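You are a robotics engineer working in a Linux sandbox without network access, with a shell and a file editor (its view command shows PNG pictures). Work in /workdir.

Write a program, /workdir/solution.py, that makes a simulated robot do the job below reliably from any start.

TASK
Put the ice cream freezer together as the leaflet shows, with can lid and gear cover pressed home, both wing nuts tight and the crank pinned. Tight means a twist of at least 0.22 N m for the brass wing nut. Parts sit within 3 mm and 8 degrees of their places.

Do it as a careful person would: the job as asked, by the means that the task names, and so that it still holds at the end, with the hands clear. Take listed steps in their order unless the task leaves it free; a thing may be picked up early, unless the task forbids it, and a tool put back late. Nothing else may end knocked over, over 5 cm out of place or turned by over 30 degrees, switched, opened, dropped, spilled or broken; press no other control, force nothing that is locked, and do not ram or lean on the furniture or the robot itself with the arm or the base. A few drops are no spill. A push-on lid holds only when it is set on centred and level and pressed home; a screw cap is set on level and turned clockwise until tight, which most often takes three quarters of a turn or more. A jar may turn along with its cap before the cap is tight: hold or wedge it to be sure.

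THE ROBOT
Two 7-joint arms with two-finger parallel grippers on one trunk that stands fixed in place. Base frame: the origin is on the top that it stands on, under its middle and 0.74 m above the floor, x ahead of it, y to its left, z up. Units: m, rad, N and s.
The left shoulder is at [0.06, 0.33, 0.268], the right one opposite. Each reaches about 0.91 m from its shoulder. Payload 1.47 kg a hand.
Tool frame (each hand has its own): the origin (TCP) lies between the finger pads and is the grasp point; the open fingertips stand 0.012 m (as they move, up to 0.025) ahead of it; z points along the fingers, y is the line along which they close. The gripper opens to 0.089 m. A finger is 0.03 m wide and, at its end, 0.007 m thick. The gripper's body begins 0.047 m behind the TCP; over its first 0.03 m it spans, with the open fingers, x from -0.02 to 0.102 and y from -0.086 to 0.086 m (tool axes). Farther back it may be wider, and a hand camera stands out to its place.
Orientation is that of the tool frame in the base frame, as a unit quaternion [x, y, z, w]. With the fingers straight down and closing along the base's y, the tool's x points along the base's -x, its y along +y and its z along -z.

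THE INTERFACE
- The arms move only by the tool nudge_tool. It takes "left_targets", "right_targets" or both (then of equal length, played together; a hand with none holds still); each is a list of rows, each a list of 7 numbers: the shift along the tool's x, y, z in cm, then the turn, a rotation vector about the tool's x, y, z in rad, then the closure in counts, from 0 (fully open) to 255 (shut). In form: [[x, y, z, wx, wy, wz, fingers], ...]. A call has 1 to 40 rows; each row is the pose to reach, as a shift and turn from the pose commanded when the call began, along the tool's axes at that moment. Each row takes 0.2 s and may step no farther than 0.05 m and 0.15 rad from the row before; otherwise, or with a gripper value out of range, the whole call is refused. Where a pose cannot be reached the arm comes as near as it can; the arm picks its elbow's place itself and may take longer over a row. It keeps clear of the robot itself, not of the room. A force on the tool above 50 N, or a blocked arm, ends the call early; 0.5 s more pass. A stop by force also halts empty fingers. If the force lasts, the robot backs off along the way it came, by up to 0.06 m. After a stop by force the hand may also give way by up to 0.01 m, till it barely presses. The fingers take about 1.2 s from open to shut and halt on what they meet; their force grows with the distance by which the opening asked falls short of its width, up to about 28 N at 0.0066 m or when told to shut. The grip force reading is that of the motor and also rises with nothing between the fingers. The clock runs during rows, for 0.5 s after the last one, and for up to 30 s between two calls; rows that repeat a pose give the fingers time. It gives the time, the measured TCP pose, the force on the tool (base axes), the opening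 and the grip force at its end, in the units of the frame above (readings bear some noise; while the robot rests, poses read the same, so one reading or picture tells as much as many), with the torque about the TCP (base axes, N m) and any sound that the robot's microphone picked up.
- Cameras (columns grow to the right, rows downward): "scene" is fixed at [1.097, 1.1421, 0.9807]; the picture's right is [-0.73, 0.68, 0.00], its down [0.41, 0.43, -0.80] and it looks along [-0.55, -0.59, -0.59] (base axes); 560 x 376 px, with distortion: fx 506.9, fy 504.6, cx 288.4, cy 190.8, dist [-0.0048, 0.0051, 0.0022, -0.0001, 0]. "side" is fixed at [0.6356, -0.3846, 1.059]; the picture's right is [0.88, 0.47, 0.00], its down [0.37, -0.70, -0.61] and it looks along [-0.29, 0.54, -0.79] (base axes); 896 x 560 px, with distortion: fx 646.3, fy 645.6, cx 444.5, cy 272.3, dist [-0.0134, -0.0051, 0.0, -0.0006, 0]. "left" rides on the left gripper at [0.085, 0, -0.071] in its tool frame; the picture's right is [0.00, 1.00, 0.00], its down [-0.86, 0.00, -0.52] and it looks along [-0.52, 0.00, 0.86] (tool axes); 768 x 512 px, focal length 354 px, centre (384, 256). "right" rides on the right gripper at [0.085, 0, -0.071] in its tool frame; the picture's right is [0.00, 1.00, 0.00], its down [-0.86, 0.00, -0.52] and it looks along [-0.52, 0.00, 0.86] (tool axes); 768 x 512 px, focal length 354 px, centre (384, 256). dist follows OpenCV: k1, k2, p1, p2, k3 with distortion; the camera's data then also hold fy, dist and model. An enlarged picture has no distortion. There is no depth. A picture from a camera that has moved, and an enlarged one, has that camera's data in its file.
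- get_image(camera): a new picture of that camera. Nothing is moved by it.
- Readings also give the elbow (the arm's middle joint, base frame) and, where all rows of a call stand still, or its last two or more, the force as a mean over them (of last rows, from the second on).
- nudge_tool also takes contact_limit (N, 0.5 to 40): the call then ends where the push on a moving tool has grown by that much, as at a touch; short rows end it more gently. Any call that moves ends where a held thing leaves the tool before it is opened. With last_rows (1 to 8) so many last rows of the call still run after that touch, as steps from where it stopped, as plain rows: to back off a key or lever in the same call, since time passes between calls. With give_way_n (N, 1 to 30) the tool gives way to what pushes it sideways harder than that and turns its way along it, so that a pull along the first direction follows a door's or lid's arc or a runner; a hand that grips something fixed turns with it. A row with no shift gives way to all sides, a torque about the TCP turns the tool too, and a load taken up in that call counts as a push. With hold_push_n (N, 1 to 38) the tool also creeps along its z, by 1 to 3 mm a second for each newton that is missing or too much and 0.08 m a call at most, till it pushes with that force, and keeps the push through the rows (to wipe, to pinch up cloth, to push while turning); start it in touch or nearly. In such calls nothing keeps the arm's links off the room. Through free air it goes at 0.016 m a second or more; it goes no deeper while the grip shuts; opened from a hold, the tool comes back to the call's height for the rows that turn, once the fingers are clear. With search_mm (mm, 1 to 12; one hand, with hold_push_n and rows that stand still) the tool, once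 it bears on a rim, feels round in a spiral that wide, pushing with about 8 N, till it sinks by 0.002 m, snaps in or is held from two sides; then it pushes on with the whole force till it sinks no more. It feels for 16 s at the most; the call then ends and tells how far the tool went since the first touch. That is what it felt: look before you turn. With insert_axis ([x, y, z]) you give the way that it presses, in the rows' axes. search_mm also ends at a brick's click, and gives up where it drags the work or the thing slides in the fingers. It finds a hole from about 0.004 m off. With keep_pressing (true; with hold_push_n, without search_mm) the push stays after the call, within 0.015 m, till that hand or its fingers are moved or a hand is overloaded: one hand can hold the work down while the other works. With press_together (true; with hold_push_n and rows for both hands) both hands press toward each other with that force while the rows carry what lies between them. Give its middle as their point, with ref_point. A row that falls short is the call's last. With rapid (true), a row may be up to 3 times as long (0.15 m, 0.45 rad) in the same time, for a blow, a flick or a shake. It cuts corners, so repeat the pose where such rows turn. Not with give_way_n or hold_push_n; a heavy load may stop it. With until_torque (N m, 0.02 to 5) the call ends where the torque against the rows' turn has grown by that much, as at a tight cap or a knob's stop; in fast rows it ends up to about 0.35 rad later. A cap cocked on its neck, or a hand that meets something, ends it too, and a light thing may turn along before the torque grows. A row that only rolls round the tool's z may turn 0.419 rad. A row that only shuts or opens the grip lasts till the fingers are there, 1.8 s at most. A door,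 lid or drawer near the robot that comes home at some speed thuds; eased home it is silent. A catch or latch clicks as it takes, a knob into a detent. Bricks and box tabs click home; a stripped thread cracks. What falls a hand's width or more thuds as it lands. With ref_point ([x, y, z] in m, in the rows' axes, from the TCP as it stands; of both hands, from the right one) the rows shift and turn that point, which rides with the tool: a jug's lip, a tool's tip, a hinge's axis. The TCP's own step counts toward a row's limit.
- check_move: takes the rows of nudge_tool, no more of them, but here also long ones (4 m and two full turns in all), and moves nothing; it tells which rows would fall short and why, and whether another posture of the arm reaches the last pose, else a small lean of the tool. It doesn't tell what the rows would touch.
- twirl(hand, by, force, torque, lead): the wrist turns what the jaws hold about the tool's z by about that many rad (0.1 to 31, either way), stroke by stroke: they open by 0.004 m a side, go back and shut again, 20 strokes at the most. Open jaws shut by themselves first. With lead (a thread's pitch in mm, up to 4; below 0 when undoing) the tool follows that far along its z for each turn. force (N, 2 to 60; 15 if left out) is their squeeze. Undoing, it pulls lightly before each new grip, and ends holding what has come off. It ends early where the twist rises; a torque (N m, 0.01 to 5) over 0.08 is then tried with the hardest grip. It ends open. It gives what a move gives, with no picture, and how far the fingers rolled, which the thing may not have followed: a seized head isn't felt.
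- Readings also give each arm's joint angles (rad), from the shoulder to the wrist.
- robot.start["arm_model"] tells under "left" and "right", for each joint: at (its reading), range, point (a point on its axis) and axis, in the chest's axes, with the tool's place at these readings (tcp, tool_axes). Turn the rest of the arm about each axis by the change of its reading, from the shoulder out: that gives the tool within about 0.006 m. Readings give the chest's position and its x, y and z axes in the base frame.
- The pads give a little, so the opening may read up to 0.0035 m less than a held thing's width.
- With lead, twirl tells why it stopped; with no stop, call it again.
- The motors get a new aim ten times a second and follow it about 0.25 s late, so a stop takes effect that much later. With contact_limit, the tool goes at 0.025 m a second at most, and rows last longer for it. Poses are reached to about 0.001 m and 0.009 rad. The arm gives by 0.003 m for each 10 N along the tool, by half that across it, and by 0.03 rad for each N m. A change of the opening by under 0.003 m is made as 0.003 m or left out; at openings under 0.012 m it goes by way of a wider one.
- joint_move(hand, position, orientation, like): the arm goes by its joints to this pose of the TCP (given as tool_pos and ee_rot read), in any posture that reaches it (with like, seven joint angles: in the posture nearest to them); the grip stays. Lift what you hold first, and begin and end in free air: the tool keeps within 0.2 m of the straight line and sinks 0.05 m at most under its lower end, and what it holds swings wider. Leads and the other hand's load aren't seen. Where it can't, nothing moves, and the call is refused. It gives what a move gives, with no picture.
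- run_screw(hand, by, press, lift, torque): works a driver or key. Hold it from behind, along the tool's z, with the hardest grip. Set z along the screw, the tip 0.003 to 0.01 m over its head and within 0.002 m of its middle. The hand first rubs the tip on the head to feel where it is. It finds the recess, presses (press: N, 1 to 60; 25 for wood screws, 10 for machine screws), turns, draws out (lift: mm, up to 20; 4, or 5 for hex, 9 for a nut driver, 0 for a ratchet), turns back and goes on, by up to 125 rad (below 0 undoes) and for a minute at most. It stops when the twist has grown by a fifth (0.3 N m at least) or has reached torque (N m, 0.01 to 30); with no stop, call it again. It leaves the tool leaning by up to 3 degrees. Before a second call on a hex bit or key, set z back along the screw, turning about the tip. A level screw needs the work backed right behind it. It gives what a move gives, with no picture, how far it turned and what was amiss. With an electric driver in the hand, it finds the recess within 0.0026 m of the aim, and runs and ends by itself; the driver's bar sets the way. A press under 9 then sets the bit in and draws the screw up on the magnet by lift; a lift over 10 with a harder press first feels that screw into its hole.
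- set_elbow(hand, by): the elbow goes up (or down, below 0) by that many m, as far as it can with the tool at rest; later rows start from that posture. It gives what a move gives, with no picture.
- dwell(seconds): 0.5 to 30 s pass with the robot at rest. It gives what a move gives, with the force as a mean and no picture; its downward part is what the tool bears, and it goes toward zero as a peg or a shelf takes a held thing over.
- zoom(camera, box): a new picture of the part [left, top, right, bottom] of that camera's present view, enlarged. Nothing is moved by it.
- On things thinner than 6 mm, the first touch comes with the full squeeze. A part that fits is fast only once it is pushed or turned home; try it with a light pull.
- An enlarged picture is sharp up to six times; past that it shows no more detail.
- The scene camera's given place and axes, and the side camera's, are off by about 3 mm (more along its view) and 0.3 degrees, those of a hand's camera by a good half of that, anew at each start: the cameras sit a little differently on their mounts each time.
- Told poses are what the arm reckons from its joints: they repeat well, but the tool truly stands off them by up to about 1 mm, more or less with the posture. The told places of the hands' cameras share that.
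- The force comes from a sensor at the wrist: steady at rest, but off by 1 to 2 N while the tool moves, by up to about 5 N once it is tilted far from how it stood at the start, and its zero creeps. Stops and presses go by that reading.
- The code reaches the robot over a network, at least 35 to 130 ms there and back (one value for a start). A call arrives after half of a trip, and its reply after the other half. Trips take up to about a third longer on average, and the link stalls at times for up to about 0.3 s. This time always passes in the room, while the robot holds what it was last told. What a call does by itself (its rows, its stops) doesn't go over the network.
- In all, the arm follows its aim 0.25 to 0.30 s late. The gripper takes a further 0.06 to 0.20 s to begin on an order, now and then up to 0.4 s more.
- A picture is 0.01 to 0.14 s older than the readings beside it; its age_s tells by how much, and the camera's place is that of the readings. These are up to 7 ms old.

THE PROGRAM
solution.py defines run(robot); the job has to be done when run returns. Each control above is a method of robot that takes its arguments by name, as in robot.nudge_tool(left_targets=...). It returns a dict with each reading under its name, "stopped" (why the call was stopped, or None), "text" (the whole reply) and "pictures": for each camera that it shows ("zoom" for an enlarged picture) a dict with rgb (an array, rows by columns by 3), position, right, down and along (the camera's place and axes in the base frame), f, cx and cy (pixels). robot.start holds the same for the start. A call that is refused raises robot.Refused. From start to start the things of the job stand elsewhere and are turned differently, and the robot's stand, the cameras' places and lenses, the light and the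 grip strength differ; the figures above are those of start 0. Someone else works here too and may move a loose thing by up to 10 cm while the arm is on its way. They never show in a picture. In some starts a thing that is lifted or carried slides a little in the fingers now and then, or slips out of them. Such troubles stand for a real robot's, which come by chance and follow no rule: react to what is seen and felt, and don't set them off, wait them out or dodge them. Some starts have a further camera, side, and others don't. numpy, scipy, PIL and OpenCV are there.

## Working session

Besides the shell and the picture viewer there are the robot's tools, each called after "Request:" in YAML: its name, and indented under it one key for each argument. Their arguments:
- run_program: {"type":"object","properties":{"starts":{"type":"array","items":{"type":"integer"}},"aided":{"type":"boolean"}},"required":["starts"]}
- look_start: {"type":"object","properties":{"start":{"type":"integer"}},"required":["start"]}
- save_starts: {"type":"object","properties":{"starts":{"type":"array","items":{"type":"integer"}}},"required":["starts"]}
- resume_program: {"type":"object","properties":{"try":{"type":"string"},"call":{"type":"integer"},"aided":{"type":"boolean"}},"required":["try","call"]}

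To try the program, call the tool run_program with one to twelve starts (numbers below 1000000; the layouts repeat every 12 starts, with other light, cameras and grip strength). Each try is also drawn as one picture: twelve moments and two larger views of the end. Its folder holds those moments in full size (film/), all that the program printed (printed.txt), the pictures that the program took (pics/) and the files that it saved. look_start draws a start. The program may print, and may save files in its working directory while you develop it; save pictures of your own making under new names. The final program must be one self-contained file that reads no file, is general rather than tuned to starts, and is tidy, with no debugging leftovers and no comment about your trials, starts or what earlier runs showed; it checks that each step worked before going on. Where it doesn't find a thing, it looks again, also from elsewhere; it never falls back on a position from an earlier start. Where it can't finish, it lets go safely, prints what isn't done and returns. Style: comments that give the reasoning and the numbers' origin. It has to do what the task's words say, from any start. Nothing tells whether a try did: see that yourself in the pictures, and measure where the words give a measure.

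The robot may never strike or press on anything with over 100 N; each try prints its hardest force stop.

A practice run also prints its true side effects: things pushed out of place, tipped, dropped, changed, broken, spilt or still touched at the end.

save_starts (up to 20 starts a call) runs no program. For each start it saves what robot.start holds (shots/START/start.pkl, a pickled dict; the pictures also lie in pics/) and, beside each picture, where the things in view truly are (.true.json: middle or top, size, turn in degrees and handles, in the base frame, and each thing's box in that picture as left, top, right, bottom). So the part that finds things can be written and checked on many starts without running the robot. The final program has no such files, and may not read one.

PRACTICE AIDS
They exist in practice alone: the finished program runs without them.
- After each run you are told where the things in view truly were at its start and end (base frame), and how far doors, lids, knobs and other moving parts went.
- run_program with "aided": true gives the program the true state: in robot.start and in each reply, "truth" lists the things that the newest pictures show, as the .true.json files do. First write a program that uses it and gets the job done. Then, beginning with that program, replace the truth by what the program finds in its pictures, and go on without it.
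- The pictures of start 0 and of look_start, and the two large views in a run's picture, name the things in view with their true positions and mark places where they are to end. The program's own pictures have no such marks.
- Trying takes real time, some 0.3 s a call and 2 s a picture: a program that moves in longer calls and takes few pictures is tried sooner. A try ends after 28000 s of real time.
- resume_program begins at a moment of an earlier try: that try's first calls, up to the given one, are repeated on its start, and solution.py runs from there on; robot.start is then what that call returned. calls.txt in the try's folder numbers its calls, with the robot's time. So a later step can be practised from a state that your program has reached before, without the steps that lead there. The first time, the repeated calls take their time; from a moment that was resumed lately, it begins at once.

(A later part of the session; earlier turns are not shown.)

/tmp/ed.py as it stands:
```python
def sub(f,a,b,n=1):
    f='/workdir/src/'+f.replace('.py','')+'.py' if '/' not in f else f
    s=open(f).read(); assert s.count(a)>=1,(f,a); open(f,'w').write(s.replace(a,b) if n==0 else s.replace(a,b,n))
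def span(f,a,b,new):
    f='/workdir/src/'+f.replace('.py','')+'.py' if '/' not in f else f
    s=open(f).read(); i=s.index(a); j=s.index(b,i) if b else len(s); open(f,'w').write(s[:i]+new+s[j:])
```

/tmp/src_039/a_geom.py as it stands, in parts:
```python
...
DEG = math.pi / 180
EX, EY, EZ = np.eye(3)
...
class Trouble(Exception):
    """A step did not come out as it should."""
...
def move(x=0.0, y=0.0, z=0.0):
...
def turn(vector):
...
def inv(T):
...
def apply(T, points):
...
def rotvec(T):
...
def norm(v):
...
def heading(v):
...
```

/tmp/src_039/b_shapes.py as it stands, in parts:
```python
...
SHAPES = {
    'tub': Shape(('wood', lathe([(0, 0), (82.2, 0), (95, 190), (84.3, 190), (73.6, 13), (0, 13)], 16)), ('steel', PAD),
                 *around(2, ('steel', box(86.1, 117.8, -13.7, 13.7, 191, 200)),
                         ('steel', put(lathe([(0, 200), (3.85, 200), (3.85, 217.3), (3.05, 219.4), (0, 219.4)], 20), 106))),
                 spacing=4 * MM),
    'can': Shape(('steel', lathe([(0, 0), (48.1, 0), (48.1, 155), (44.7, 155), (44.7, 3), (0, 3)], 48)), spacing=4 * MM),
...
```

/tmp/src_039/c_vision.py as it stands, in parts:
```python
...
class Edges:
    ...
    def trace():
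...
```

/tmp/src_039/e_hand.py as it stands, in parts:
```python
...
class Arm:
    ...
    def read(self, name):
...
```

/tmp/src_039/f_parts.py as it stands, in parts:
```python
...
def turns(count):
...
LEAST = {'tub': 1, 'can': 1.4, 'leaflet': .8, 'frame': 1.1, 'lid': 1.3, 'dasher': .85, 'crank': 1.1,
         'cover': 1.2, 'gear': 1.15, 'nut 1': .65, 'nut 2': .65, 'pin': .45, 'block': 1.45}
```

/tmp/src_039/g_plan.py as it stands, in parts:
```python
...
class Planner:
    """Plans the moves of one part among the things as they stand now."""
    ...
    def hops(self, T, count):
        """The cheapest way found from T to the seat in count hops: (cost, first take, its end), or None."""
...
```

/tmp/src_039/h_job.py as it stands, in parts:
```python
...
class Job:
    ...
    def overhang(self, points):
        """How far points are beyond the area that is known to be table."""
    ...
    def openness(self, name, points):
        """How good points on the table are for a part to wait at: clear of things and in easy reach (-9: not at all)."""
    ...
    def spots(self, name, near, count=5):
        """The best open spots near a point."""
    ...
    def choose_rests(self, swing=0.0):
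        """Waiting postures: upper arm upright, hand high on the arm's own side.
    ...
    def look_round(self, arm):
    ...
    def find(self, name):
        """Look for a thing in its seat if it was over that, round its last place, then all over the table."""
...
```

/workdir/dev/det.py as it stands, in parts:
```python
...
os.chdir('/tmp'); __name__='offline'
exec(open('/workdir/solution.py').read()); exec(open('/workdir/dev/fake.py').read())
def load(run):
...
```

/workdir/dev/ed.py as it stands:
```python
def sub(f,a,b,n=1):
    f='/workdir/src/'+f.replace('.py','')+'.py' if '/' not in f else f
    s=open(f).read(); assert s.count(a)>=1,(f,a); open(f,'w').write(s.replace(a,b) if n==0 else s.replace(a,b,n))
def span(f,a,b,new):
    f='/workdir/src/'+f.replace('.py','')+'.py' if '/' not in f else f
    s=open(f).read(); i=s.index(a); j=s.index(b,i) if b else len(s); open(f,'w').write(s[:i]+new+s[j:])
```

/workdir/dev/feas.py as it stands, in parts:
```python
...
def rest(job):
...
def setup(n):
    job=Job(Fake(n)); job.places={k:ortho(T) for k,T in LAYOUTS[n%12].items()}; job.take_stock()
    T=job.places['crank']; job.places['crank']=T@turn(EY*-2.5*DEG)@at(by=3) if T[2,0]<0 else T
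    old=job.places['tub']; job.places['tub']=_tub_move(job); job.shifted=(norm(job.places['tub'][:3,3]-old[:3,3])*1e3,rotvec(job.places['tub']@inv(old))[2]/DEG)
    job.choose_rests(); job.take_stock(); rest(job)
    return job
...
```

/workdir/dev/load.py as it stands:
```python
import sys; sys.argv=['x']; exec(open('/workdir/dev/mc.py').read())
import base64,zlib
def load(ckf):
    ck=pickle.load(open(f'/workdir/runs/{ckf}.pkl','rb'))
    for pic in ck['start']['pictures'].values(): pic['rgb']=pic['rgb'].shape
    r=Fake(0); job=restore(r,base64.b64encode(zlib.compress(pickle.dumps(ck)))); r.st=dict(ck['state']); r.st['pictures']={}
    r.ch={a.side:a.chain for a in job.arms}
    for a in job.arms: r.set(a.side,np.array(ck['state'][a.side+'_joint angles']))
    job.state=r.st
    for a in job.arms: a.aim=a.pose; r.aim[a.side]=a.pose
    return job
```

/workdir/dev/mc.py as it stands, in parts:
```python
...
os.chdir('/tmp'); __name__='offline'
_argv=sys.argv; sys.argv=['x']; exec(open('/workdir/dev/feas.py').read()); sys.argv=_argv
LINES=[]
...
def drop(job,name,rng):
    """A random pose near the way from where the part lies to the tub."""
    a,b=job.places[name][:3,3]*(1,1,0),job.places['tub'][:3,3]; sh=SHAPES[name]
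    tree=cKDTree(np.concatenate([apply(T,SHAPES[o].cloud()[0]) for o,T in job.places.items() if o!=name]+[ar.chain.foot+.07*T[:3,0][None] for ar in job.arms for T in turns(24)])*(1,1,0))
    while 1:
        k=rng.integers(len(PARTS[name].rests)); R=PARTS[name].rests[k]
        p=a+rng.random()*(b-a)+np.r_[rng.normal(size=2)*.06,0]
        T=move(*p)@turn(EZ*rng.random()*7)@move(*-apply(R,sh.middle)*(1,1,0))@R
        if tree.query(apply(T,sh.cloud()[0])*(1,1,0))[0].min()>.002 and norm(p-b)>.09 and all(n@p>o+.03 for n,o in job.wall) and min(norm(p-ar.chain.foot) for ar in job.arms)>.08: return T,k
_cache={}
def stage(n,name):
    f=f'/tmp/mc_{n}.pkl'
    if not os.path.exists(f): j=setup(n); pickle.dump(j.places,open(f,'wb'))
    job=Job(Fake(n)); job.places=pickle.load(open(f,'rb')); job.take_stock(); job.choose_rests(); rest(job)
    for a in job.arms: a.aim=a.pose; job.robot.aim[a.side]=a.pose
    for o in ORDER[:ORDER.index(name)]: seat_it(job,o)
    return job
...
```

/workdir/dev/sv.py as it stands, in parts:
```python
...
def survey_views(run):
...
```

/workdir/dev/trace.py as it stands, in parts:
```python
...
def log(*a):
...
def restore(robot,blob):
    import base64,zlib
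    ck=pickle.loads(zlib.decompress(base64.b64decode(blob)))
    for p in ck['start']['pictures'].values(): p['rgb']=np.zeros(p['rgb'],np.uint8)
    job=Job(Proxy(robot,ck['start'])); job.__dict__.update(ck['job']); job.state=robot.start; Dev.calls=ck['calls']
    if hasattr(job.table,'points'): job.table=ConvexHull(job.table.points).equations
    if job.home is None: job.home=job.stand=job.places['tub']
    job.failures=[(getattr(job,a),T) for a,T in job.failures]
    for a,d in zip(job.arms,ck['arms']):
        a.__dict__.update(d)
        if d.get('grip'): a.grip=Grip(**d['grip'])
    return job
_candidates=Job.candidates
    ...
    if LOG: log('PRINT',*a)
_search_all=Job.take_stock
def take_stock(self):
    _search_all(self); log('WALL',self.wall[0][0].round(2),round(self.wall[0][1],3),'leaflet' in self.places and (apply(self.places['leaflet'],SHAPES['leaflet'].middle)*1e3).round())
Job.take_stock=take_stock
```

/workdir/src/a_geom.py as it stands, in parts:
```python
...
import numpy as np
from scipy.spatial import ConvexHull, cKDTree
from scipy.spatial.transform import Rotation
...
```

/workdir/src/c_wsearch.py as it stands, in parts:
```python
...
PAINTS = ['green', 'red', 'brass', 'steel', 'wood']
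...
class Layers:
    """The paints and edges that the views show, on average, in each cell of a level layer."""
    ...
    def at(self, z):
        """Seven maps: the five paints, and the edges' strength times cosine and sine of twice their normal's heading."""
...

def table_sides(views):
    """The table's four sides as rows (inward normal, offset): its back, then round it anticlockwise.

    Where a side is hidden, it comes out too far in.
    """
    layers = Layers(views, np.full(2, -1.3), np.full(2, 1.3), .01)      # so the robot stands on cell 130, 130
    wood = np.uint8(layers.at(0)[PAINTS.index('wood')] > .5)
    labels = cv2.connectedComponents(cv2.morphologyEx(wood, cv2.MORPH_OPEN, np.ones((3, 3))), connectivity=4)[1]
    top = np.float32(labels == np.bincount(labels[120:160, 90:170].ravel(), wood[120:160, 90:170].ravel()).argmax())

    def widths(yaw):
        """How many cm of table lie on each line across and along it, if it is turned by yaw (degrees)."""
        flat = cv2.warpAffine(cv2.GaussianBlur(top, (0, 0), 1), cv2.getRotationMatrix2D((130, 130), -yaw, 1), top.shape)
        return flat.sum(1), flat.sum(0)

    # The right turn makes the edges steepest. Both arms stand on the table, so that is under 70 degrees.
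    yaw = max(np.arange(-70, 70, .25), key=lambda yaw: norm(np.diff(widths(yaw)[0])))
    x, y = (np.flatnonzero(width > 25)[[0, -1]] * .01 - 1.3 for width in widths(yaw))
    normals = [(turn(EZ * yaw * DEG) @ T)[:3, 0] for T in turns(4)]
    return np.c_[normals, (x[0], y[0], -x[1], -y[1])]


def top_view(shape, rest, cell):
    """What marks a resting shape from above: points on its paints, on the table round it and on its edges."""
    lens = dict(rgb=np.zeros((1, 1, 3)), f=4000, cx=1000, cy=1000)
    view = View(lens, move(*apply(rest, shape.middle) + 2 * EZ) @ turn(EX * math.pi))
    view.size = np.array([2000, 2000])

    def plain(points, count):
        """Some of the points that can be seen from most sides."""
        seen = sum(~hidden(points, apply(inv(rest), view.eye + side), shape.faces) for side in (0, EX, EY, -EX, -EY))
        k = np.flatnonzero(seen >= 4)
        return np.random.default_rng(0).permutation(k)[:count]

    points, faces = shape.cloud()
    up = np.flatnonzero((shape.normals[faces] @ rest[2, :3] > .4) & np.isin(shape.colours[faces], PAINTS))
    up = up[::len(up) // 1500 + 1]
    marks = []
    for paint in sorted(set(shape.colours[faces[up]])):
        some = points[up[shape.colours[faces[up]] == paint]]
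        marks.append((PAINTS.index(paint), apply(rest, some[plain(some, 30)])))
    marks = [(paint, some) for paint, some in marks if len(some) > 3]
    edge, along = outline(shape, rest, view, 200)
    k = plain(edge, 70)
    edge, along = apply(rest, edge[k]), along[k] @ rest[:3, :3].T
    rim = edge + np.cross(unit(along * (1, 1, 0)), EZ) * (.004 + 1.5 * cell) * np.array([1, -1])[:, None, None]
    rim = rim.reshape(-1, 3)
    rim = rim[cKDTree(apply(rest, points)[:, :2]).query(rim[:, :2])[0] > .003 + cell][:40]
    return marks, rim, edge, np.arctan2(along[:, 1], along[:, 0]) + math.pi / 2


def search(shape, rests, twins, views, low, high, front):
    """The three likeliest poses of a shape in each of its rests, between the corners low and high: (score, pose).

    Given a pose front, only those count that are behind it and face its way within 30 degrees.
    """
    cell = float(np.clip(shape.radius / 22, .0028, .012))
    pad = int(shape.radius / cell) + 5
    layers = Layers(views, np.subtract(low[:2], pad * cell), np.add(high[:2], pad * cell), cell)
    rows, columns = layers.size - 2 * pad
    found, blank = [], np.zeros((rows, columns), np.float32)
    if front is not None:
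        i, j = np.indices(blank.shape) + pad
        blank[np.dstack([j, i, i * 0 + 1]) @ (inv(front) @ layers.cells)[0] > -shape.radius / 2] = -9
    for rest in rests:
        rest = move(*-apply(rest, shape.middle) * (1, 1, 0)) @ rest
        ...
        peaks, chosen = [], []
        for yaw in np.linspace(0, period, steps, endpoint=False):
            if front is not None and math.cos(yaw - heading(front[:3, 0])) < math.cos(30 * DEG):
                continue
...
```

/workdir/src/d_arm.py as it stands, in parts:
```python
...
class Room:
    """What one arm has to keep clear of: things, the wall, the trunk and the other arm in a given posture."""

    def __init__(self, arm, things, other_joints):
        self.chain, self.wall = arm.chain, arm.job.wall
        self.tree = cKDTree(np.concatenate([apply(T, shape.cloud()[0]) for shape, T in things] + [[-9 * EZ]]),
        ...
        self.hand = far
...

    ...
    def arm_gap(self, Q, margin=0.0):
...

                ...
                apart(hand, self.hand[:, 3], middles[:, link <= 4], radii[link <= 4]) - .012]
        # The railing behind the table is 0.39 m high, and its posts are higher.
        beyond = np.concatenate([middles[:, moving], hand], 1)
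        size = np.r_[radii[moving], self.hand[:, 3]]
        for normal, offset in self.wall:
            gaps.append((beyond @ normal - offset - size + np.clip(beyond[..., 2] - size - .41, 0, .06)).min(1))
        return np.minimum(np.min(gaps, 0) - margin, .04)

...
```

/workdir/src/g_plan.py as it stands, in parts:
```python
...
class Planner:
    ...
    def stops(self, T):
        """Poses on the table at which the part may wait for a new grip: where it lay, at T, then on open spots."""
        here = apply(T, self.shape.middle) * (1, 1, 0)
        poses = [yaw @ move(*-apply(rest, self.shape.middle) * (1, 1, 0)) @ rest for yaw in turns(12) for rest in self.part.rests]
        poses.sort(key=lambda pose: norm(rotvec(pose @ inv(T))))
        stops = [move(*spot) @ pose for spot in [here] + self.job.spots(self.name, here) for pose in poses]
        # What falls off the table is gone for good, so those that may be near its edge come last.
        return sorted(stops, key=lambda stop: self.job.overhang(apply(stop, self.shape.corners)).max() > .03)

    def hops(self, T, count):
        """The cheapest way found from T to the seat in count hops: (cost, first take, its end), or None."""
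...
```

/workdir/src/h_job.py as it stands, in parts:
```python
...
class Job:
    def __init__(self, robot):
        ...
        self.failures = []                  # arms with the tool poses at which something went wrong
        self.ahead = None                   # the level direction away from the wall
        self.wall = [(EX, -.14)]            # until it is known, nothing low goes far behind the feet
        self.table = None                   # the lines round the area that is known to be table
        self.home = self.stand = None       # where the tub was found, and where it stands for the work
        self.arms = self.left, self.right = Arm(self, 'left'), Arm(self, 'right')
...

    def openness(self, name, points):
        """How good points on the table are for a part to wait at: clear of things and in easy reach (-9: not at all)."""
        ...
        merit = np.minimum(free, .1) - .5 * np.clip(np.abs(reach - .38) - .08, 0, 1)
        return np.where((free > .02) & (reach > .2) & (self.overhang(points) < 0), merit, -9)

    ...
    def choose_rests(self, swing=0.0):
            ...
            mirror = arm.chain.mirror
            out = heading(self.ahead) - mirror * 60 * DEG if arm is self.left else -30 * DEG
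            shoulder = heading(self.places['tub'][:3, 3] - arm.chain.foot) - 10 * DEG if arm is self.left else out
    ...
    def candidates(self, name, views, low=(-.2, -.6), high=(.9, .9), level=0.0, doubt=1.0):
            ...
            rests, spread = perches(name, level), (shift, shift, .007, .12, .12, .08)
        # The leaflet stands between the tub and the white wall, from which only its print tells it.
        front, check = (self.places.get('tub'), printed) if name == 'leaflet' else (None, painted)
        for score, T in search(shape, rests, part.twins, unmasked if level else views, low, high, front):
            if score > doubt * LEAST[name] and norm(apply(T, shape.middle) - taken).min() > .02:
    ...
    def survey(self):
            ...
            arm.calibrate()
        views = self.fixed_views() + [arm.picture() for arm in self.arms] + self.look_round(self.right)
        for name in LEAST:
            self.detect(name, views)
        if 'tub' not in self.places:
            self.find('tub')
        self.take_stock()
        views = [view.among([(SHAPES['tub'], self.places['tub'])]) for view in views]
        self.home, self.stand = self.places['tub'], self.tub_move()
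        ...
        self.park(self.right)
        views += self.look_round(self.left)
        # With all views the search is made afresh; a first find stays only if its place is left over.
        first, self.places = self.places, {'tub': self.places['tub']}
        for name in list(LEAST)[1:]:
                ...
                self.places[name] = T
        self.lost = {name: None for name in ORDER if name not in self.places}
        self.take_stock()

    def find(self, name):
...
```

```bash
cd /workdir && cat > /tmp/e2.py <<'E'
exec(open('/workdir/dev/ed.py').read())
sub('a_geom','from scipy.spatial import ConvexHull, cKDTree','from scipy.spatial import cKDTree')
span('c_wsearch','def table_sides(views):','def top_view(shape, rest, cell):','''def table_sides(views):
    """The table's back, right, front and left side, each as a row of inward normal and offset.

    A side that is hidden comes out too far in.
    """
    layers = Layers(views, np.full(2, -1.3), np.full(2, 1.3), .01)      # the robot stands on cell 130, 130
    wood = cv2.morphologyEx(np.uint8(layers.at(0)[PAINTS.index('wood')] > .5), cv2.MORPH_OPEN, np.ones((3, 3)))
    labels, near = cv2.connectedComponents(wood, connectivity=4)[1], np.s_[120:160, 90:170]
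    top = np.float32(wood & (labels == np.bincount(labels[near].ravel(), wood[near].ravel()).argmax()))
    if top.sum() < 2500:
        raise Trouble('the table is not to be seen')

    def widths(yaw):
        """How many cm of table lie on each line along it and across it, if it is turned by yaw (degrees)."""
        flat = cv2.warpAffine(cv2.GaussianBlur(top, (0, 0), 1), cv2.getRotationMatrix2D((130, 130), -yaw, 1), top.shape)
        return flat.sum(1), flat.sum(0)

    # The right turn makes the long edges steepest. Both arms stand on the table, so it is under 70 degrees.
    yaw = max(np.arange(-70, 70, .25), key=lambda yaw: norm(np.diff(widths(yaw)[0])))
    x, y = (np.flatnonzero(width > 20)[[0, -1]] * .01 - 1.3 for width in widths(yaw))
    return np.c_[[(turn(EZ * yaw * DEG) @ T)[:3, 0] for T in turns(4)], (x[0], y[0], -x[1], -y[1])]


def inside(table, points):
    """How far points are inside each of the table's sides."""
    return points @ table[:, :3].T - table[:, 3]


''')
sub('c_wsearch','''def search(shape, rests, twins, views, low, high, front):
    """The three likeliest poses of a shape in each of its rests, between the corners low and high: (score, pose).

    Given a pose front, only those count that are behind it and face its way within 30 degrees.
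    """''','''def search(shape, rests, twins, views, low, high, table):
    """The three likeliest poses of a shape in each of its rests, between the corners low and high: (score, pose).

    Given the table, only those count that stand wholly on its back half and face its front within 30 degrees.
    """''')
sub('c_wsearch','''    if front is not None:
        i, j = np.indices(blank.shape) + pad
        blank[np.dstack([j, i, i * 0 + 1]) @ (inv(front) @ layers.cells)[0] > -shape.radius / 2] = -9
''','''    if table is not None:
        i, j = np.indices(blank.shape) + pad
        back, right, front, left = inside(table, np.dstack([j, i, i * 0 + 1]) @ layers.cells[:3].T).transpose(2, 0, 1)
        blank[(back < 0) | (back > front) | (np.minimum(left, right) < np.ptp(shape.corners[:, 1]) / 2)] = -9
''')
sub('c_wsearch','''if front is not None and math.cos(yaw - heading(front[:3, 0])) < math.cos(30 * DEG):''','''if table is not None and math.cos(yaw - heading(table[0, :3])) < math.cos(30 * DEG):''')
sub('h_job','''        self.ahead = None                   # the level direction away from the wall
        self.wall = [(EX, -.14)]            # until it is known, nothing low goes far behind the feet
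        self.table = None                   # the lines round the area that is known to be table
''','''        self.table = None                   # its four sides
        self.walls = [(EX, -.14)]           # until they are known, nothing low goes far behind the feet
''')
span('h_job','    def take_stock(self):','    def openness(self, name, points):','''    def note_table(self, table):
        """The table stands in a corner of the railing, with its back and its left end against it."""
        feet = np.array([arm.chain.foot for arm in self.arms])
        # Its sides are measured to 0.015 m, but none can be under an arm's foot.
        self.walls = [(side[:3], min(side[3] + .015, (feet @ side[:3]).min() - .07)) for side in table[[0, 3]]]
        self.table = table

    def inward(self, name, points):
        """For a part at points, the shifts that leave it 0.05 m of table on all sides to roll on."""
        return np.clip(SHAPES[name].radius + .05 - inside(self.table, points), 0, None) @ self.table[:, :3]

''')
sub('h_job','(self.overhang(points) < 0), merit, -9)','(norm(self.inward(name, points)) == 0), merit, -9)')
sub('h_job','heading(self.ahead) - mirror','heading(self.table[0, :3]) - mirror')
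sub('h_job','''        # The leaflet stands between the tub and the white wall, from which only its print tells it.
        front, check = (self.places.get('tub'), printed) if name == 'leaflet' else (None, painted)
        for score, T in search(shape, rests, part.twins, unmasked if level else views, low, high, front):''','''        # The leaflet stands before the white railing, from which only its print tells it.
        table, check = (self.table, printed) if name == 'leaflet' else (None, painted)
        for score, T in search(shape, rests, part.twins, unmasked if level else views, low, high, table):''')
sub('h_job','''self.look_round(self.right)
        for name in LEAST:''','''self.look_round(self.right)
        self.note_table(table_sides(views))
        for name in LEAST:''')
sub('h_job','''            self.find('tub')
        self.take_stock()
''','''            self.find('tub')
''')
sub('h_job','''        views += self.look_round(self.left)
        # With all''','''        views += self.look_round(self.left)
        self.note_table(table_sides(views))
        # With all''')
sub('h_job','''if name not in self.places}
        self.take_stock()
''','''if name not in self.places}
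''')
sub('d_arm','self.chain, self.wall = arm.chain, arm.job.wall','self.chain, self.walls = arm.chain, arm.job.walls')
sub('d_arm','things, the wall, the trunk','things, the railing, the trunk')
sub('d_arm','''        # The railing behind the table is 0.39 m high, and its posts are higher.
        beyond = np.concatenate([middles[:, moving], hand], 1)
        size = np.r_[radii[moving], self.hand[:, 3]]
        for normal, offset in self.wall:
            gaps.append((beyond @ normal - offset - size + np.clip(beyond[..., 2] - size - .41, 0, .06)).min(1))
''','''        # The railing round the table is 0.39 m high, and its posts are higher.
        beyond = np.concatenate([middles[:, moving], hand], 1)
        size = np.r_[radii[moving], self.hand[:, 3]]
        for normal, offset in self.walls:
            gaps.append((beyond @ normal - offset - size + np.clip(beyond[..., 2] - size - .41, 0, .06)).min(1))
        # Within 0.2 m of its back stand boxes and the like, up to 0.26 m high; the elbow stays above them.
        elbow, (normal, offset) = (link == 3) | (link == 4), self.walls[0]
        gaps.append((np.maximum(middles[:, elbow] @ normal - offset - .2, middles[:, elbow, 2] - .26) - radii[elbow]).min(1))
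''')
span('g_plan','''        here = apply(T, self.shape.middle) * (1, 1, 0)
        poses = [yaw''','    def hops(self','''        here = apply(T, self.shape.middle) * (1, 1, 0)
        here += self.job.inward(self.name, here)            # what falls off the table is gone for good
        poses = [yaw @ move(*-apply(rest, self.shape.middle) * (1, 1, 0)) @ rest for yaw in turns(12) for rest in self.part.rests]
        poses.sort(key=lambda pose: norm(rotvec(pose @ inv(T))))
        return [move(*spot) @ pose for spot in [here] + self.job.spots(self.name, here) for pose in poses]

''')
E
python3 /tmp/e2.py && python3 - <<'E'
import re
p='/workdir/dev/trace.py'; s=open(p).read()
s=s.replace("    if hasattr(job.table,'points'): job.table=ConvexHull(job.table.points).equations\n","""    if 'wall' in ck['job']: job.note_table(true_table(6 if ck['job']['ahead'][1]<-.72 else 9 if ck['job']['ahead'][1]<-.3 else 1 if 'block' in job.places and job.places['block'][0,3]<.35 else 0))\n""")
s=s[:s.index('_search_all=Job.take_stock')]+'''_note_table=Job.note_table
def note_table(self,table):
    _note_table(self,table); log('TABLE %.2f'%(heading(table[0,:3])/DEG),table[:,3].round(2))
Job.note_table=note_table
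def true_table(n):
    yaw,*o={1:(0,-.27,-.4,-.47,-1.),6:(-45,-.27,-.4,-.48,-1.),9:(-45,-.32,-.24,-.42,-1.15)}.get(n%12,(0,-.22,-.45,-.52,-.95))
    return np.c_[[(turn(EZ*yaw*DEG)@T)[:3,0] for T in turns(4)],o]
'''+s[s.index('Job.take_stock=take_stock')+len('Job.take_stock=take_stock'):]
open(p,'w').write(s)
p='/workdir/dev/feas.py'; s=open(p).read()
s=s.replace("job.choose_rests(); job.take_stock(); rest(job)","job.choose_rests(); rest(job)").replace("job.take_stock()","job.note_table(true_table(n))")
open(p,'w').write(s)
p='/workdir/dev/mc.py'; s=open(p).read()
s=s.replace("job.take_stock()","job.note_table(true_table(n))").replace("job.wall)","job.walls)")
open(p,'w').write(s)
E
grep -n "inside\b" src/*.py | grep -v "view.inside\|self.inside" | cut -c1-150; ./go.sh; python3 dev/lint.py; (timeout 550 python3 dev/feas.py 8 6 0 1 2 3 > /tmp/f1.txt 2>&1 & timeout 550 python3 dev/feas.py 9 4 5 7 10 11 > /tmp/f2.txt 2>&1; wait); cat /tmp/f1.txt /tmp/f2.txt
```

```text
src/a_geom.py:199:    inside = (shares[0] > -1e-5) & (shares[1] > -1e-5) & (shares[2] > -1e-5)
src/a_geom.py:200:    return (inside & (sum(shares) > 1 + .4 * MM / norm(rays)[:, None])).any(1)
src/c_vision.py:57:    def inside(self, pixels, rim=2):
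src/c_wsearch.py:105:def inside(table, points):
src/c_wsearch.py:106:    """How far points are inside each of the table's sides."""
src/c_wsearch.py:151:        back, right, front, left = inside(table, np.dstack([j, i, i * 0 + 1]) @ layers.cells[:3].T).transpose(2, 0, 1)
src/h_job.py:61:        return np.clip(SHAPES[name].radius + .05 - inside(self.table, points), 0, None) @ self.table[:, :3]
undefined {}
unknown attrs {'arm': 1859, 'take_stock': 2445, 'posture': 2315, '__dict__': 2502}
unused names ['json', 'unpack', 'peek', 'aid', '_detect', '_', 'os', 'restore']
unused attrs ['aid', '_detect', 'peek', 'unpack', 'restore']
long lines [238, 509, 537, 638, 1328, 1333, 1334, 1450, 1722, 1922, 2026, 2317, 2418, 2432, 2441, 2447, 2448, 2450, 2465, 2477, 2479, 2480, 2481, 2493, 2495, 2496, 2502, 2503, 2512, 2522, 2523, 2538, 2544, 2557] lines 2569
TABLE 0.00 [-0.22 -0.45 -0.52 -0.95]
8: tub 30 10 | can r1 d1 2 (1/r1) | dasher r2 d1 3 (2/l1) | lid l0 d1 6 (3/r1) | frame l0 d2 16 (13/r1) | nut 1 l19 d2+ 11 (1/r4) 9s | nut 2 r3 d2+ 8 (1/r3) | gear l0 d1 4 (1/r2) | cover l0 d1 2 (1/r1) | crank l13 d2+ 11 (1/l2) | pin l1 d1 5 (2/r3) 
TABLE -45.00 [-0.27 -0.4  -0.48 -1.  ]
6: tub 0 0 | can r1 d1 2 (1/r1) | dasher l9 d2+ 8 (2/l1) | lid l0 d1 8 (5/r1) | frame l0 d1 3 (1/r1) | nut 1 r21 d3+ 21 (2/r3) 108s | nut 2 l3 d2+ 11 (2/r2) | gear l0 d1 5 (1/r2) | cover l0 d1 4 (1/r1) | crank l11 d2+ 9 (1/l2) | pin l0 d1 4 (1/r2) 
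TABLE 0.00 [-0.22 -0.45 -0.52 -0.95]
0: tub 40 20 | can l0 d1 9 (7/r1) | dasher l2 d1 3 (2/l1) | lid l0 d1 4 (1/r1) | frame l0 d2 12 (9/l2) | nut 1 r20 d2+ 12 (2/r5) | nut 2 l3 d2+ 12 (3/l3) | gear l0 d1 4 (1/r2) | cover l0 d1 2 (1/r1) | crank l13 d2+ 11 (1/l2) | pin l1 d1 5 (2/r3) 
TABLE 0.00 [-0.27 -0.4  -0.47 -1.  ]
1: tub 40 20 | can r1 d1 4 (1/l2) | dasher l2 d1 3 (2/l1) | lid r3 d2+ 9 (3/r2) 20s | frame l1 d2 11 (9/l2) | nut 1 l16 d3+ 13 (1/r6) 60s | nut 2 l3 d2+ 9 (1/l3) | gear l0 d1 4 (2/l2) | cover l0 d1 2 (1/l1) | crank l26 d3+ 15 (2/l3) 11s | pin l0 d1 5 (1/l3) 
TABLE 0.00 [-0.22 -0.45 -0.52 -0.95]
2: tub 40 0 | can r1 d1 2 (1/r1) | dasher l2 d1 3 (2/l1) | lid l0 d1 4 (2/r1) | frame l1 d1 10 (9/l1) | nut 1 r4 d3+ 15 (2/r4) 35s | nut 2 r3 d2+ 9 (1/l3) | gear l0 d1 3 (1/r2) | cover l0 d1 2 (1/r1) | crank l13 d2+ 13 (3/l2) | pin l1 d1 5 (2/r3) 
TABLE 0.00 [-0.22 -0.45 -0.52 -0.95]
3: tub 40 10 | can r1 d1 2 (1/r1) | dasher l2 d1 3 (2/l1) | lid l0 d1 3 (1/r1) | frame l1 d1 10 (9/r1) | nut 1 r3 d2+ 9 (1/r3) | nut 2 l16 d3+ 12 (1/l3) 43s | gear l0 d1 9 (6/r2) | cover l0 d1 2 (1/r1) | crank l11 d2+ 10 (1/l2) | pin l1 d1 5 (2/r3) 
TABLE -45.00 [-0.32 -0.24 -0.42 -1.15]
9: tub 0 0 | can r1 d1 2 (1/l0) | dasher r6 d2+ 6 (1/l1) 8s | lid l0 d1 3 (2/l1) | frame l0 d1 1 (1/l1) | nut 1 l16 d3+ 14 (1/r4) 58s | nut 2 r3 d2+ 8 (1/l2) | gear l2 d2+ 7 (1/l2) | cover l0 d1 1 (1/l1) | crank l13 d2+ 14 (1/l2) | pin l0 d1 3 (1/l2) 
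TABLE 0.00 [-0.22 -0.45 -0.52 -0.95]
4: tub 40 10 | can r1 d1 2 (1/r1) | dasher l2 d1 3 (2/l1) | lid l0 d1 3 (1/r1) | frame l6 d3 17 (11/r1) | nut 1 l19 d2+ 10 (1/r4) | nut 2 l3 d2+ 11 (3/r3) | gear l0 d2 11 (9/r2) 8s | cover l0 d1 2 (1/r1) | crank l13 d2+ 11 (1/l2) | pin l1 d1 5 (2/r3) 
TABLE 0.00 [-0.22 -0.45 -0.52 -0.95]
5: tub 40 10 | can r1 d1 2 (1/r1) | dasher l2 d1 3 (2/l1) | lid l0 d1 3 (1/r1) | frame l1 d1 11 (9/r1) | nut 1 l16 d3+ 20 (1/r3) 32s | nut 2 l3 d2+ 10 (1/l3) | gear l0 d1 6 (4/r2) | cover l0 d1 3 (2/r1) | crank l13 d2+ 11 (1/l2) | pin l1 d1 5 (2/r3) 
TABLE 0.00 [-0.22 -0.45 -0.52 -0.95]
7: tub 30 10 | can r1 d1 2 (1/r1) | dasher r2 d1 3 (2/l1) | lid l0 d1 3 (1/r1) | frame l1 d2 11 (9/r1) | nut 1 l19 d2+ 11 (1/r4) | nut 2 l19 d2+ 10 (1/r3) 9s | gear l0 d1 4 (2/r2) | cover l0 d1 2 (1/r1) | crank l13 d2+ 11 (2/l2) | pin l1 d1 5 (2/r3) 
TABLE 0.00 [-0.22 -0.45 -0.52 -0.95]
10: tub 40 0 | can r1 d1 2 (1/r1) | dasher l3 d1 4 (2/l1) | lid l0 d1 5 (4/r1) | frame l1 d1 10 (9/r1) | nut 1 l19 d3+ 17 (1/r4) 23s | nut 2 l8 d2+ 10 (2/r3) | gear l0 d1 5 (2/r2) | cover l0 d2 14 (13/r1) 9s | crank l13 d2+ 11 (1/l2) | pin l0 d1 4 (1/r3) 
TABLE 0.00 [-0.22 -0.45 -0.52 -0.95]
11: tub 40 10 | can r1 d1 2 (1/r1) | dasher l2 d1 3 (2/l1) | lid l0 d1 3 (1/r1) | frame l1 d1 10 (9/l1) | nut 1 r21 d3+ 20 (5/r3) 80s | nut 2 l16 d3+ 12 (1/l3) 25s | gear l0 d1 8 (6/r2) | cover l0 d1 2 (1/r1) | crank l13 d2+ 12 (1/l2) | pin l0 d1 4 (1/r3) 
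```

```bash
cd /workdir && cat build.py go.sh | head -40; mkdir -p /tmp/old && cat /tmp/src_039/*.py > /tmp/old/sol.py && cat > /tmp/old/feas.py <<'E'
import sys,os,time,pickle
os.chdir('/tmp'); __name__='offline'
exec(open('/tmp/old/sol.py').read()); exec(open('/workdir/dev/fake.py').read())
_tub_move=Job.tub_move; _plan=Planner.plan
s=open('/workdir/dev/feas.py').read(); s=s[s.index('def rest('):].replace('job.note_table(true_table(n))','job.take_stock()')
exec(s)
E
(ONLY=nut timeout 550 python3 /tmp/old/feas.py 8 6 0 1 2 3 > /tmp/f1.txt 2>&1 & ONLY=nut timeout 550 python3 /tmp/old/feas.py 9 4 5 7 10 11 > /tmp/f2.txt 2>&1; wait); cat /tmp/f1.txt /tmp/f2.txt
```

```text
import sys,glob,pickle,base64,zlib
# build.py -> the final program;  build.py dev/x.py ... [ck.pkl] -> with development code (and a checkpoint) appended
parts=sorted(glob.glob('/workdir/src/*.py'))
s=''.join(open(p).read() for p in parts)
for p in sys.argv[1:]:
    if p.endswith('.pkl'):
        ck=pickle.load(open(p,'rb'))
        for pic in ck['start']['pictures'].values(): pic['rgb']=pic['rgb'] if isinstance(pic['rgb'],tuple) else pic['rgb'].shape
        s+='\nBLOB=%r\n'%base64.b64encode(zlib.compress(pickle.dumps(ck))).decode(); print('resume at call',ck['calls'])
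    else: s+='\n\n'+open(p).read()
open('/workdir/solution.py','w').write(s)
#!/bin/bash
# go.sh dev/x.py [ck]
cd /workdir; python3 build.py dev/layouts.py dev/common.py dev/trace.py "$@" && python3 -m py_compile solution.py
Traceback (most recent call last):
  File "/tmp/old/feas.py", line 6, in <module>
    exec(s)
    ~~~~^^^
  File "<string>", line 23, in <module>
  File "<string>", line 5, in setup
NameError: name 'LAYOUTS' is not defined. Did you mean: 'LOOKOUTS'?
Traceback (most recent call last):
  File "/tmp/old/feas.py", line 6, in <module>
    exec(s)
    ~~~~^^^
  File "<string>", line 23, in <module>
  File "<string>", line 5, in setup
NameError: name 'LAYOUTS' is not defined. Did you mean: 'LOOKOUTS'?
```

```bash
cd /workdir && sed -i "s#exec(open('/workdir/dev/fake.py').read())#exec(open('/workdir/dev/layouts.py').read()); exec(open('/workdir/dev/common.py').read()); exec(open('/workdir/dev/fake.py').read())#" /tmp/old/feas.py && (ONLY=nut timeout 550 python3 /tmp/old/feas.py 8 6 0 1 2 3 > /tmp/f1.txt 2>&1 & ONLY=nut timeout 550 python3 /tmp/old/feas.py 9 4 5 7 10 11 > /tmp/f2.txt 2>&1; wait); cat /tmp/f1.txt /tmp/f2.txt; grep -h "PLAN nut" runs/039*/log.txt
```

```text
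8: tub 30 10 | nut 1 l19 d2+ 12 (1/r4) 8s | nut 2 r3 d2+ 8 (1/r3) 
6: tub 0 0 | nut 1 r16 d3+ 14 (1/r3) 77s | nut 2 l3 d2+ 9 (1/r2) 
0: tub 40 20 | nut 1 r20 d2+ 12 (2/r5) | nut 2 l3 d2+ 11 (3/l3) 
1: tub 40 20 | nut 1 l16 d3+ 13 (1/r6) 90s | nut 2 l3 d2+ 9 (1/l3) 
2: tub 40 0 | nut 1 r4 d3+ 15 (2/r4) 38s | nut 2 r3 d2+ 9 (1/l3) 
3: tub 40 10 | nut 1 r3 d2+ 10 (1/r3) | nut 2 l16 d3+ 17 (1/l3) 41s 
9: tub 0 0 | nut 1 l16 d3+ 11 (1/r4) 58s | nut 2 r3 d2+ 7 (1/l3) 
4: tub 40 10 | nut 1 l19 d2+ 12 (1/r4) | nut 2 l3 d2+ 11 (3/r3) 
5: tub 40 10 | nut 1 l16 d3+ 19 (1/r3) 32s | nut 2 l3 d2+ 11 (1/l3) 
7: tub 30 10 | nut 1 l19 d2+ 13 (1/r4) | nut 2 l19 d2+ 12 (1/r3) 11s 
10: tub 40 0 | nut 1 l19 d3+ 18 (1/r4) 33s | nut 2 l8 d2+ 11 (2/r3) 
11: tub 40 10 | nut 1 r21 d3+ 20 (5/r3) 79s | nut 2 l16 d3+ 13 (1/l3) 32s 
PLAN nut 1 cost 13.0 left grip 19 stop [447. 210.   0.] 6.2s
PLAN nut 1 cost 7.0 right grip 0 stop False 1.7s
PLAN nut 2 cost 10.1 right grip 19 stop [280.   0.   0.] 11.8s
PLAN nut 2 cost 5.1 left grip 0 stop False 1.7s
PLAN nut 1 cost 11.0 left grip 3 stop [419. 443.   0.] 4.5s
PLAN nut 1 cost 9.9 left grip 0 stop False 1.4s
PLAN nut 2 cost 8.1 right grip 3 stop [460. 150.   0.] 5.9s
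PLAN nut 2 cost 4.5 right grip 0 stop False 1.8s
PLAN nut 1 cost 16.0 left grip 19 stop [429. 465.   0.] 42.8s
PLAN nut 1 cost 11.0 left grip 0 stop False 1.7s
PLAN nut 2 cost 9.8 left grip 8 stop [435. 298.   0.] 4.9s
PLAN nut 2 cost 4.7 left grip 0 stop False 1.9s
PLAN nut 1 NONE 2.2s
PLAN nut 1 cost 11.5 right grip 3 stop [180.  40.   0.] 8.9s
PLAN nut 1 cost 6.1 right grip 0 stop False 1.6s
PLAN nut 2 cost 13.6 left grip 16 stop [463. 389.   9.] 33.3s
PLAN nut 2 cost 10.0 left grip 3 stop [460. 377.   0.] 3.3s
PLAN nut 2 cost 6.6 left grip 0 stop False 1.3s
PLAN nut 1 cost 17.8 left grip 3 stop [480. 411.   0.] 28.4s
PLAN nut 1 cost 13.0 left grip 0 stop False 3.1s
PLAN nut 2 cost 11.3 left grip 8 stop [324. 106.   0.] 5.4s
PLAN nut 2 cost 5.0 left grip 0 stop False 1.2s
PLAN nut 1 cost 15.7 left grip 16 stop [350.  74.   9.] 92.9s
PLAN nut 1 cost 12.5 right grip 3 stop [342.  82.   0.] 6.0s
PLAN nut 1 cost 9.6 right grip 0 stop False 1.2s
PLAN nut 2 cost 8.8 left grip 3 stop [415. 443.   0.] 4.4s
PLAN nut 2 cost 4.8 left grip 0 stop False 1.1s
PLAN nut 1 cost 12.8 right grip 4 stop [428. 142.   9.] 61.5s
PLAN nut 1 cost 8.2 right grip 20 stop [431. 130.   0.] 5.3s
PLAN nut 1 cost 5.0 right grip 0 stop False 1.6s
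PLAN nut 2 cost 10.4 left grip 19 stop [488. 193.   0.] 6.5s
PLAN nut 2 cost 5.1 right grip 0 stop False 1.7s
PLAN nut 1 cost 11.3 right grip 3 stop [340.  20.   0.] 5.5s
PLAN nut 1 cost 6.5 right grip 0 stop False 1.4s
PLAN nut 2 cost 16.2 left grip 16 stop [457. 282.  13.] 47.5s
PLAN nut 2 cost 10.2 left grip 20 stop [457. 292.   0.] 4.0s
PLAN nut 2 cost 5.5 left grip 0 stop False 1.9s
PLAN nut 1 cost 12.1 left grip 19 stop [280. -20.   0.] 7.0s
PLAN nut 1 cost 5.6 right grip 0 stop False 1.5s
PLAN nut 2 cost 11.6 left grip 3 stop [462. 360.   0.] 4.7s
PLAN nut 2 cost 6.7 left grip 0 stop False 2.1s
PLAN nut 1 cost 15.5 left grip 19 stop [353. 652.   0.] 4.3s
PLAN nut 1 cost 12.1 left grip 0 stop False 3.5s
PLAN nut 2 cost 15.3 left grip 4 stop [436. 364.   9.] 43.3s
PLAN nut 2 cost 7.2 left grip 8 stop [440. 351.   0.] 5.5s
PLAN nut 2 cost 3.5 left grip 0 stop False 1.9s
```

```bash
cd /workdir && cat > /tmp/w7.py <<'E'
exec(open('/workdir/dev/sv.py').read())
runs=sys.argv2 if hasattr(sys,'argv2') else sorted((os.path.basename(d) for d in glob.glob('/workdir/runs/03[4569]_start*') if os.path.exists(d+'/ck_survey.pkl')),key=lambda r:int(r.split('start')[1])%12)
for run in runs:
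    views,ck=survey_views(run)
    if len(views)<8: continue
    job=load(run+'/ck_survey'); old=job.places.get('leaflet')
    job.note_table(table_sides(views)); job.places={k:job.places[k] for k in('tub','can') if k in job.places}
    c=_candidates(job,'leaflet',views)
    say(run,int(run.split('start')[1])%12,None if old is None else np.round(old[:2,3],3),[(np.round(T[:2,3],3).tolist(),round(heading(T[:3,0])/DEG)) for T in c[:2]])
E
timeout 570 python3 /tmp/w7.py
```

```text
034_start48 0 [0.053 0.616] []
036_start60 0 [0.049 0.614] [([0.063, 0.724], -5)]
039_start72 0 [0.05  0.614] [([0.054, 0.647], -5), ([0.036, 0.432], -5)]
036_start61 1 [-0.026  0.586] [([-0.033, 0.59], -3)]
034_start49 1 [-0.028  0.591] [([-0.033, 0.59], -4)]
039_start73 1 [-0.025  0.589] [([-0.022, 0.59], -4)]
034_start50 2 [0.048 0.636] [([0.05, 0.643], -20)]
039_start74 2 [0.05  0.637] [([0.051, 0.643], -18)]
036_start62 2 [0.05  0.636] []
036_start63 3 [0.035 0.636] []
039_start75 3 [0.038 0.638] [([0.035, 0.639], 3)]
034_start51 3 [0.037 0.638] [([0.038, 0.639], 3)]
039_start76 4 [0.016 0.613] [([0.019, 0.61], -6), ([-0.001, 0.423], -6)]
036_start64 4 [0.015 0.612] []
034_start52 4 [0.012 0.616] []
036_start65 5 [0.009 0.601] [([0.009, 0.6], -4)]
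034_start53 5 [0.008 0.602] [([0.005, 0.601], -4)]
039_start77 5 [0.009 0.597] [([0.008, 0.6], -4)]
034_start54 6 [0.392 0.471] [([0.393, 0.469], -45)]
036_start66 6 [0.388 0.474] [([0.387, 0.475], -45), ([0.5, 0.589], -45)]
034_start55 7 [0.086 0.685] [([0.082, 0.681], -8)]
039_start67 7 [0.083 0.683] [([0.07, 0.68], -7)]
034_start56 8 [0.024 0.641] [([0.024, 0.645], 13)]
039_start68 8 [-0.019  0.819] [([0.024, 0.642], 13)]
034_start57 9 [-0.058  0.406] [([0.427, 0.59], -45), ([0.327, 0.489], -45)]
036_start69 9 [0.433 0.588] [([0.428, 0.586], -45), ([0.349, 0.508], -45)]
036_start58 10 [-0.004  0.583] [([-0.001, 0.584], -4), ([0.01, 0.741], -4)]
039_start70 10 [-0.005  0.581] [([-0.007, 0.582], -5)]
036_start59 11 [0.018 0.663] []
039_start71 11 [0.021 0.664] [([0.023, 0.662], 1)]
```

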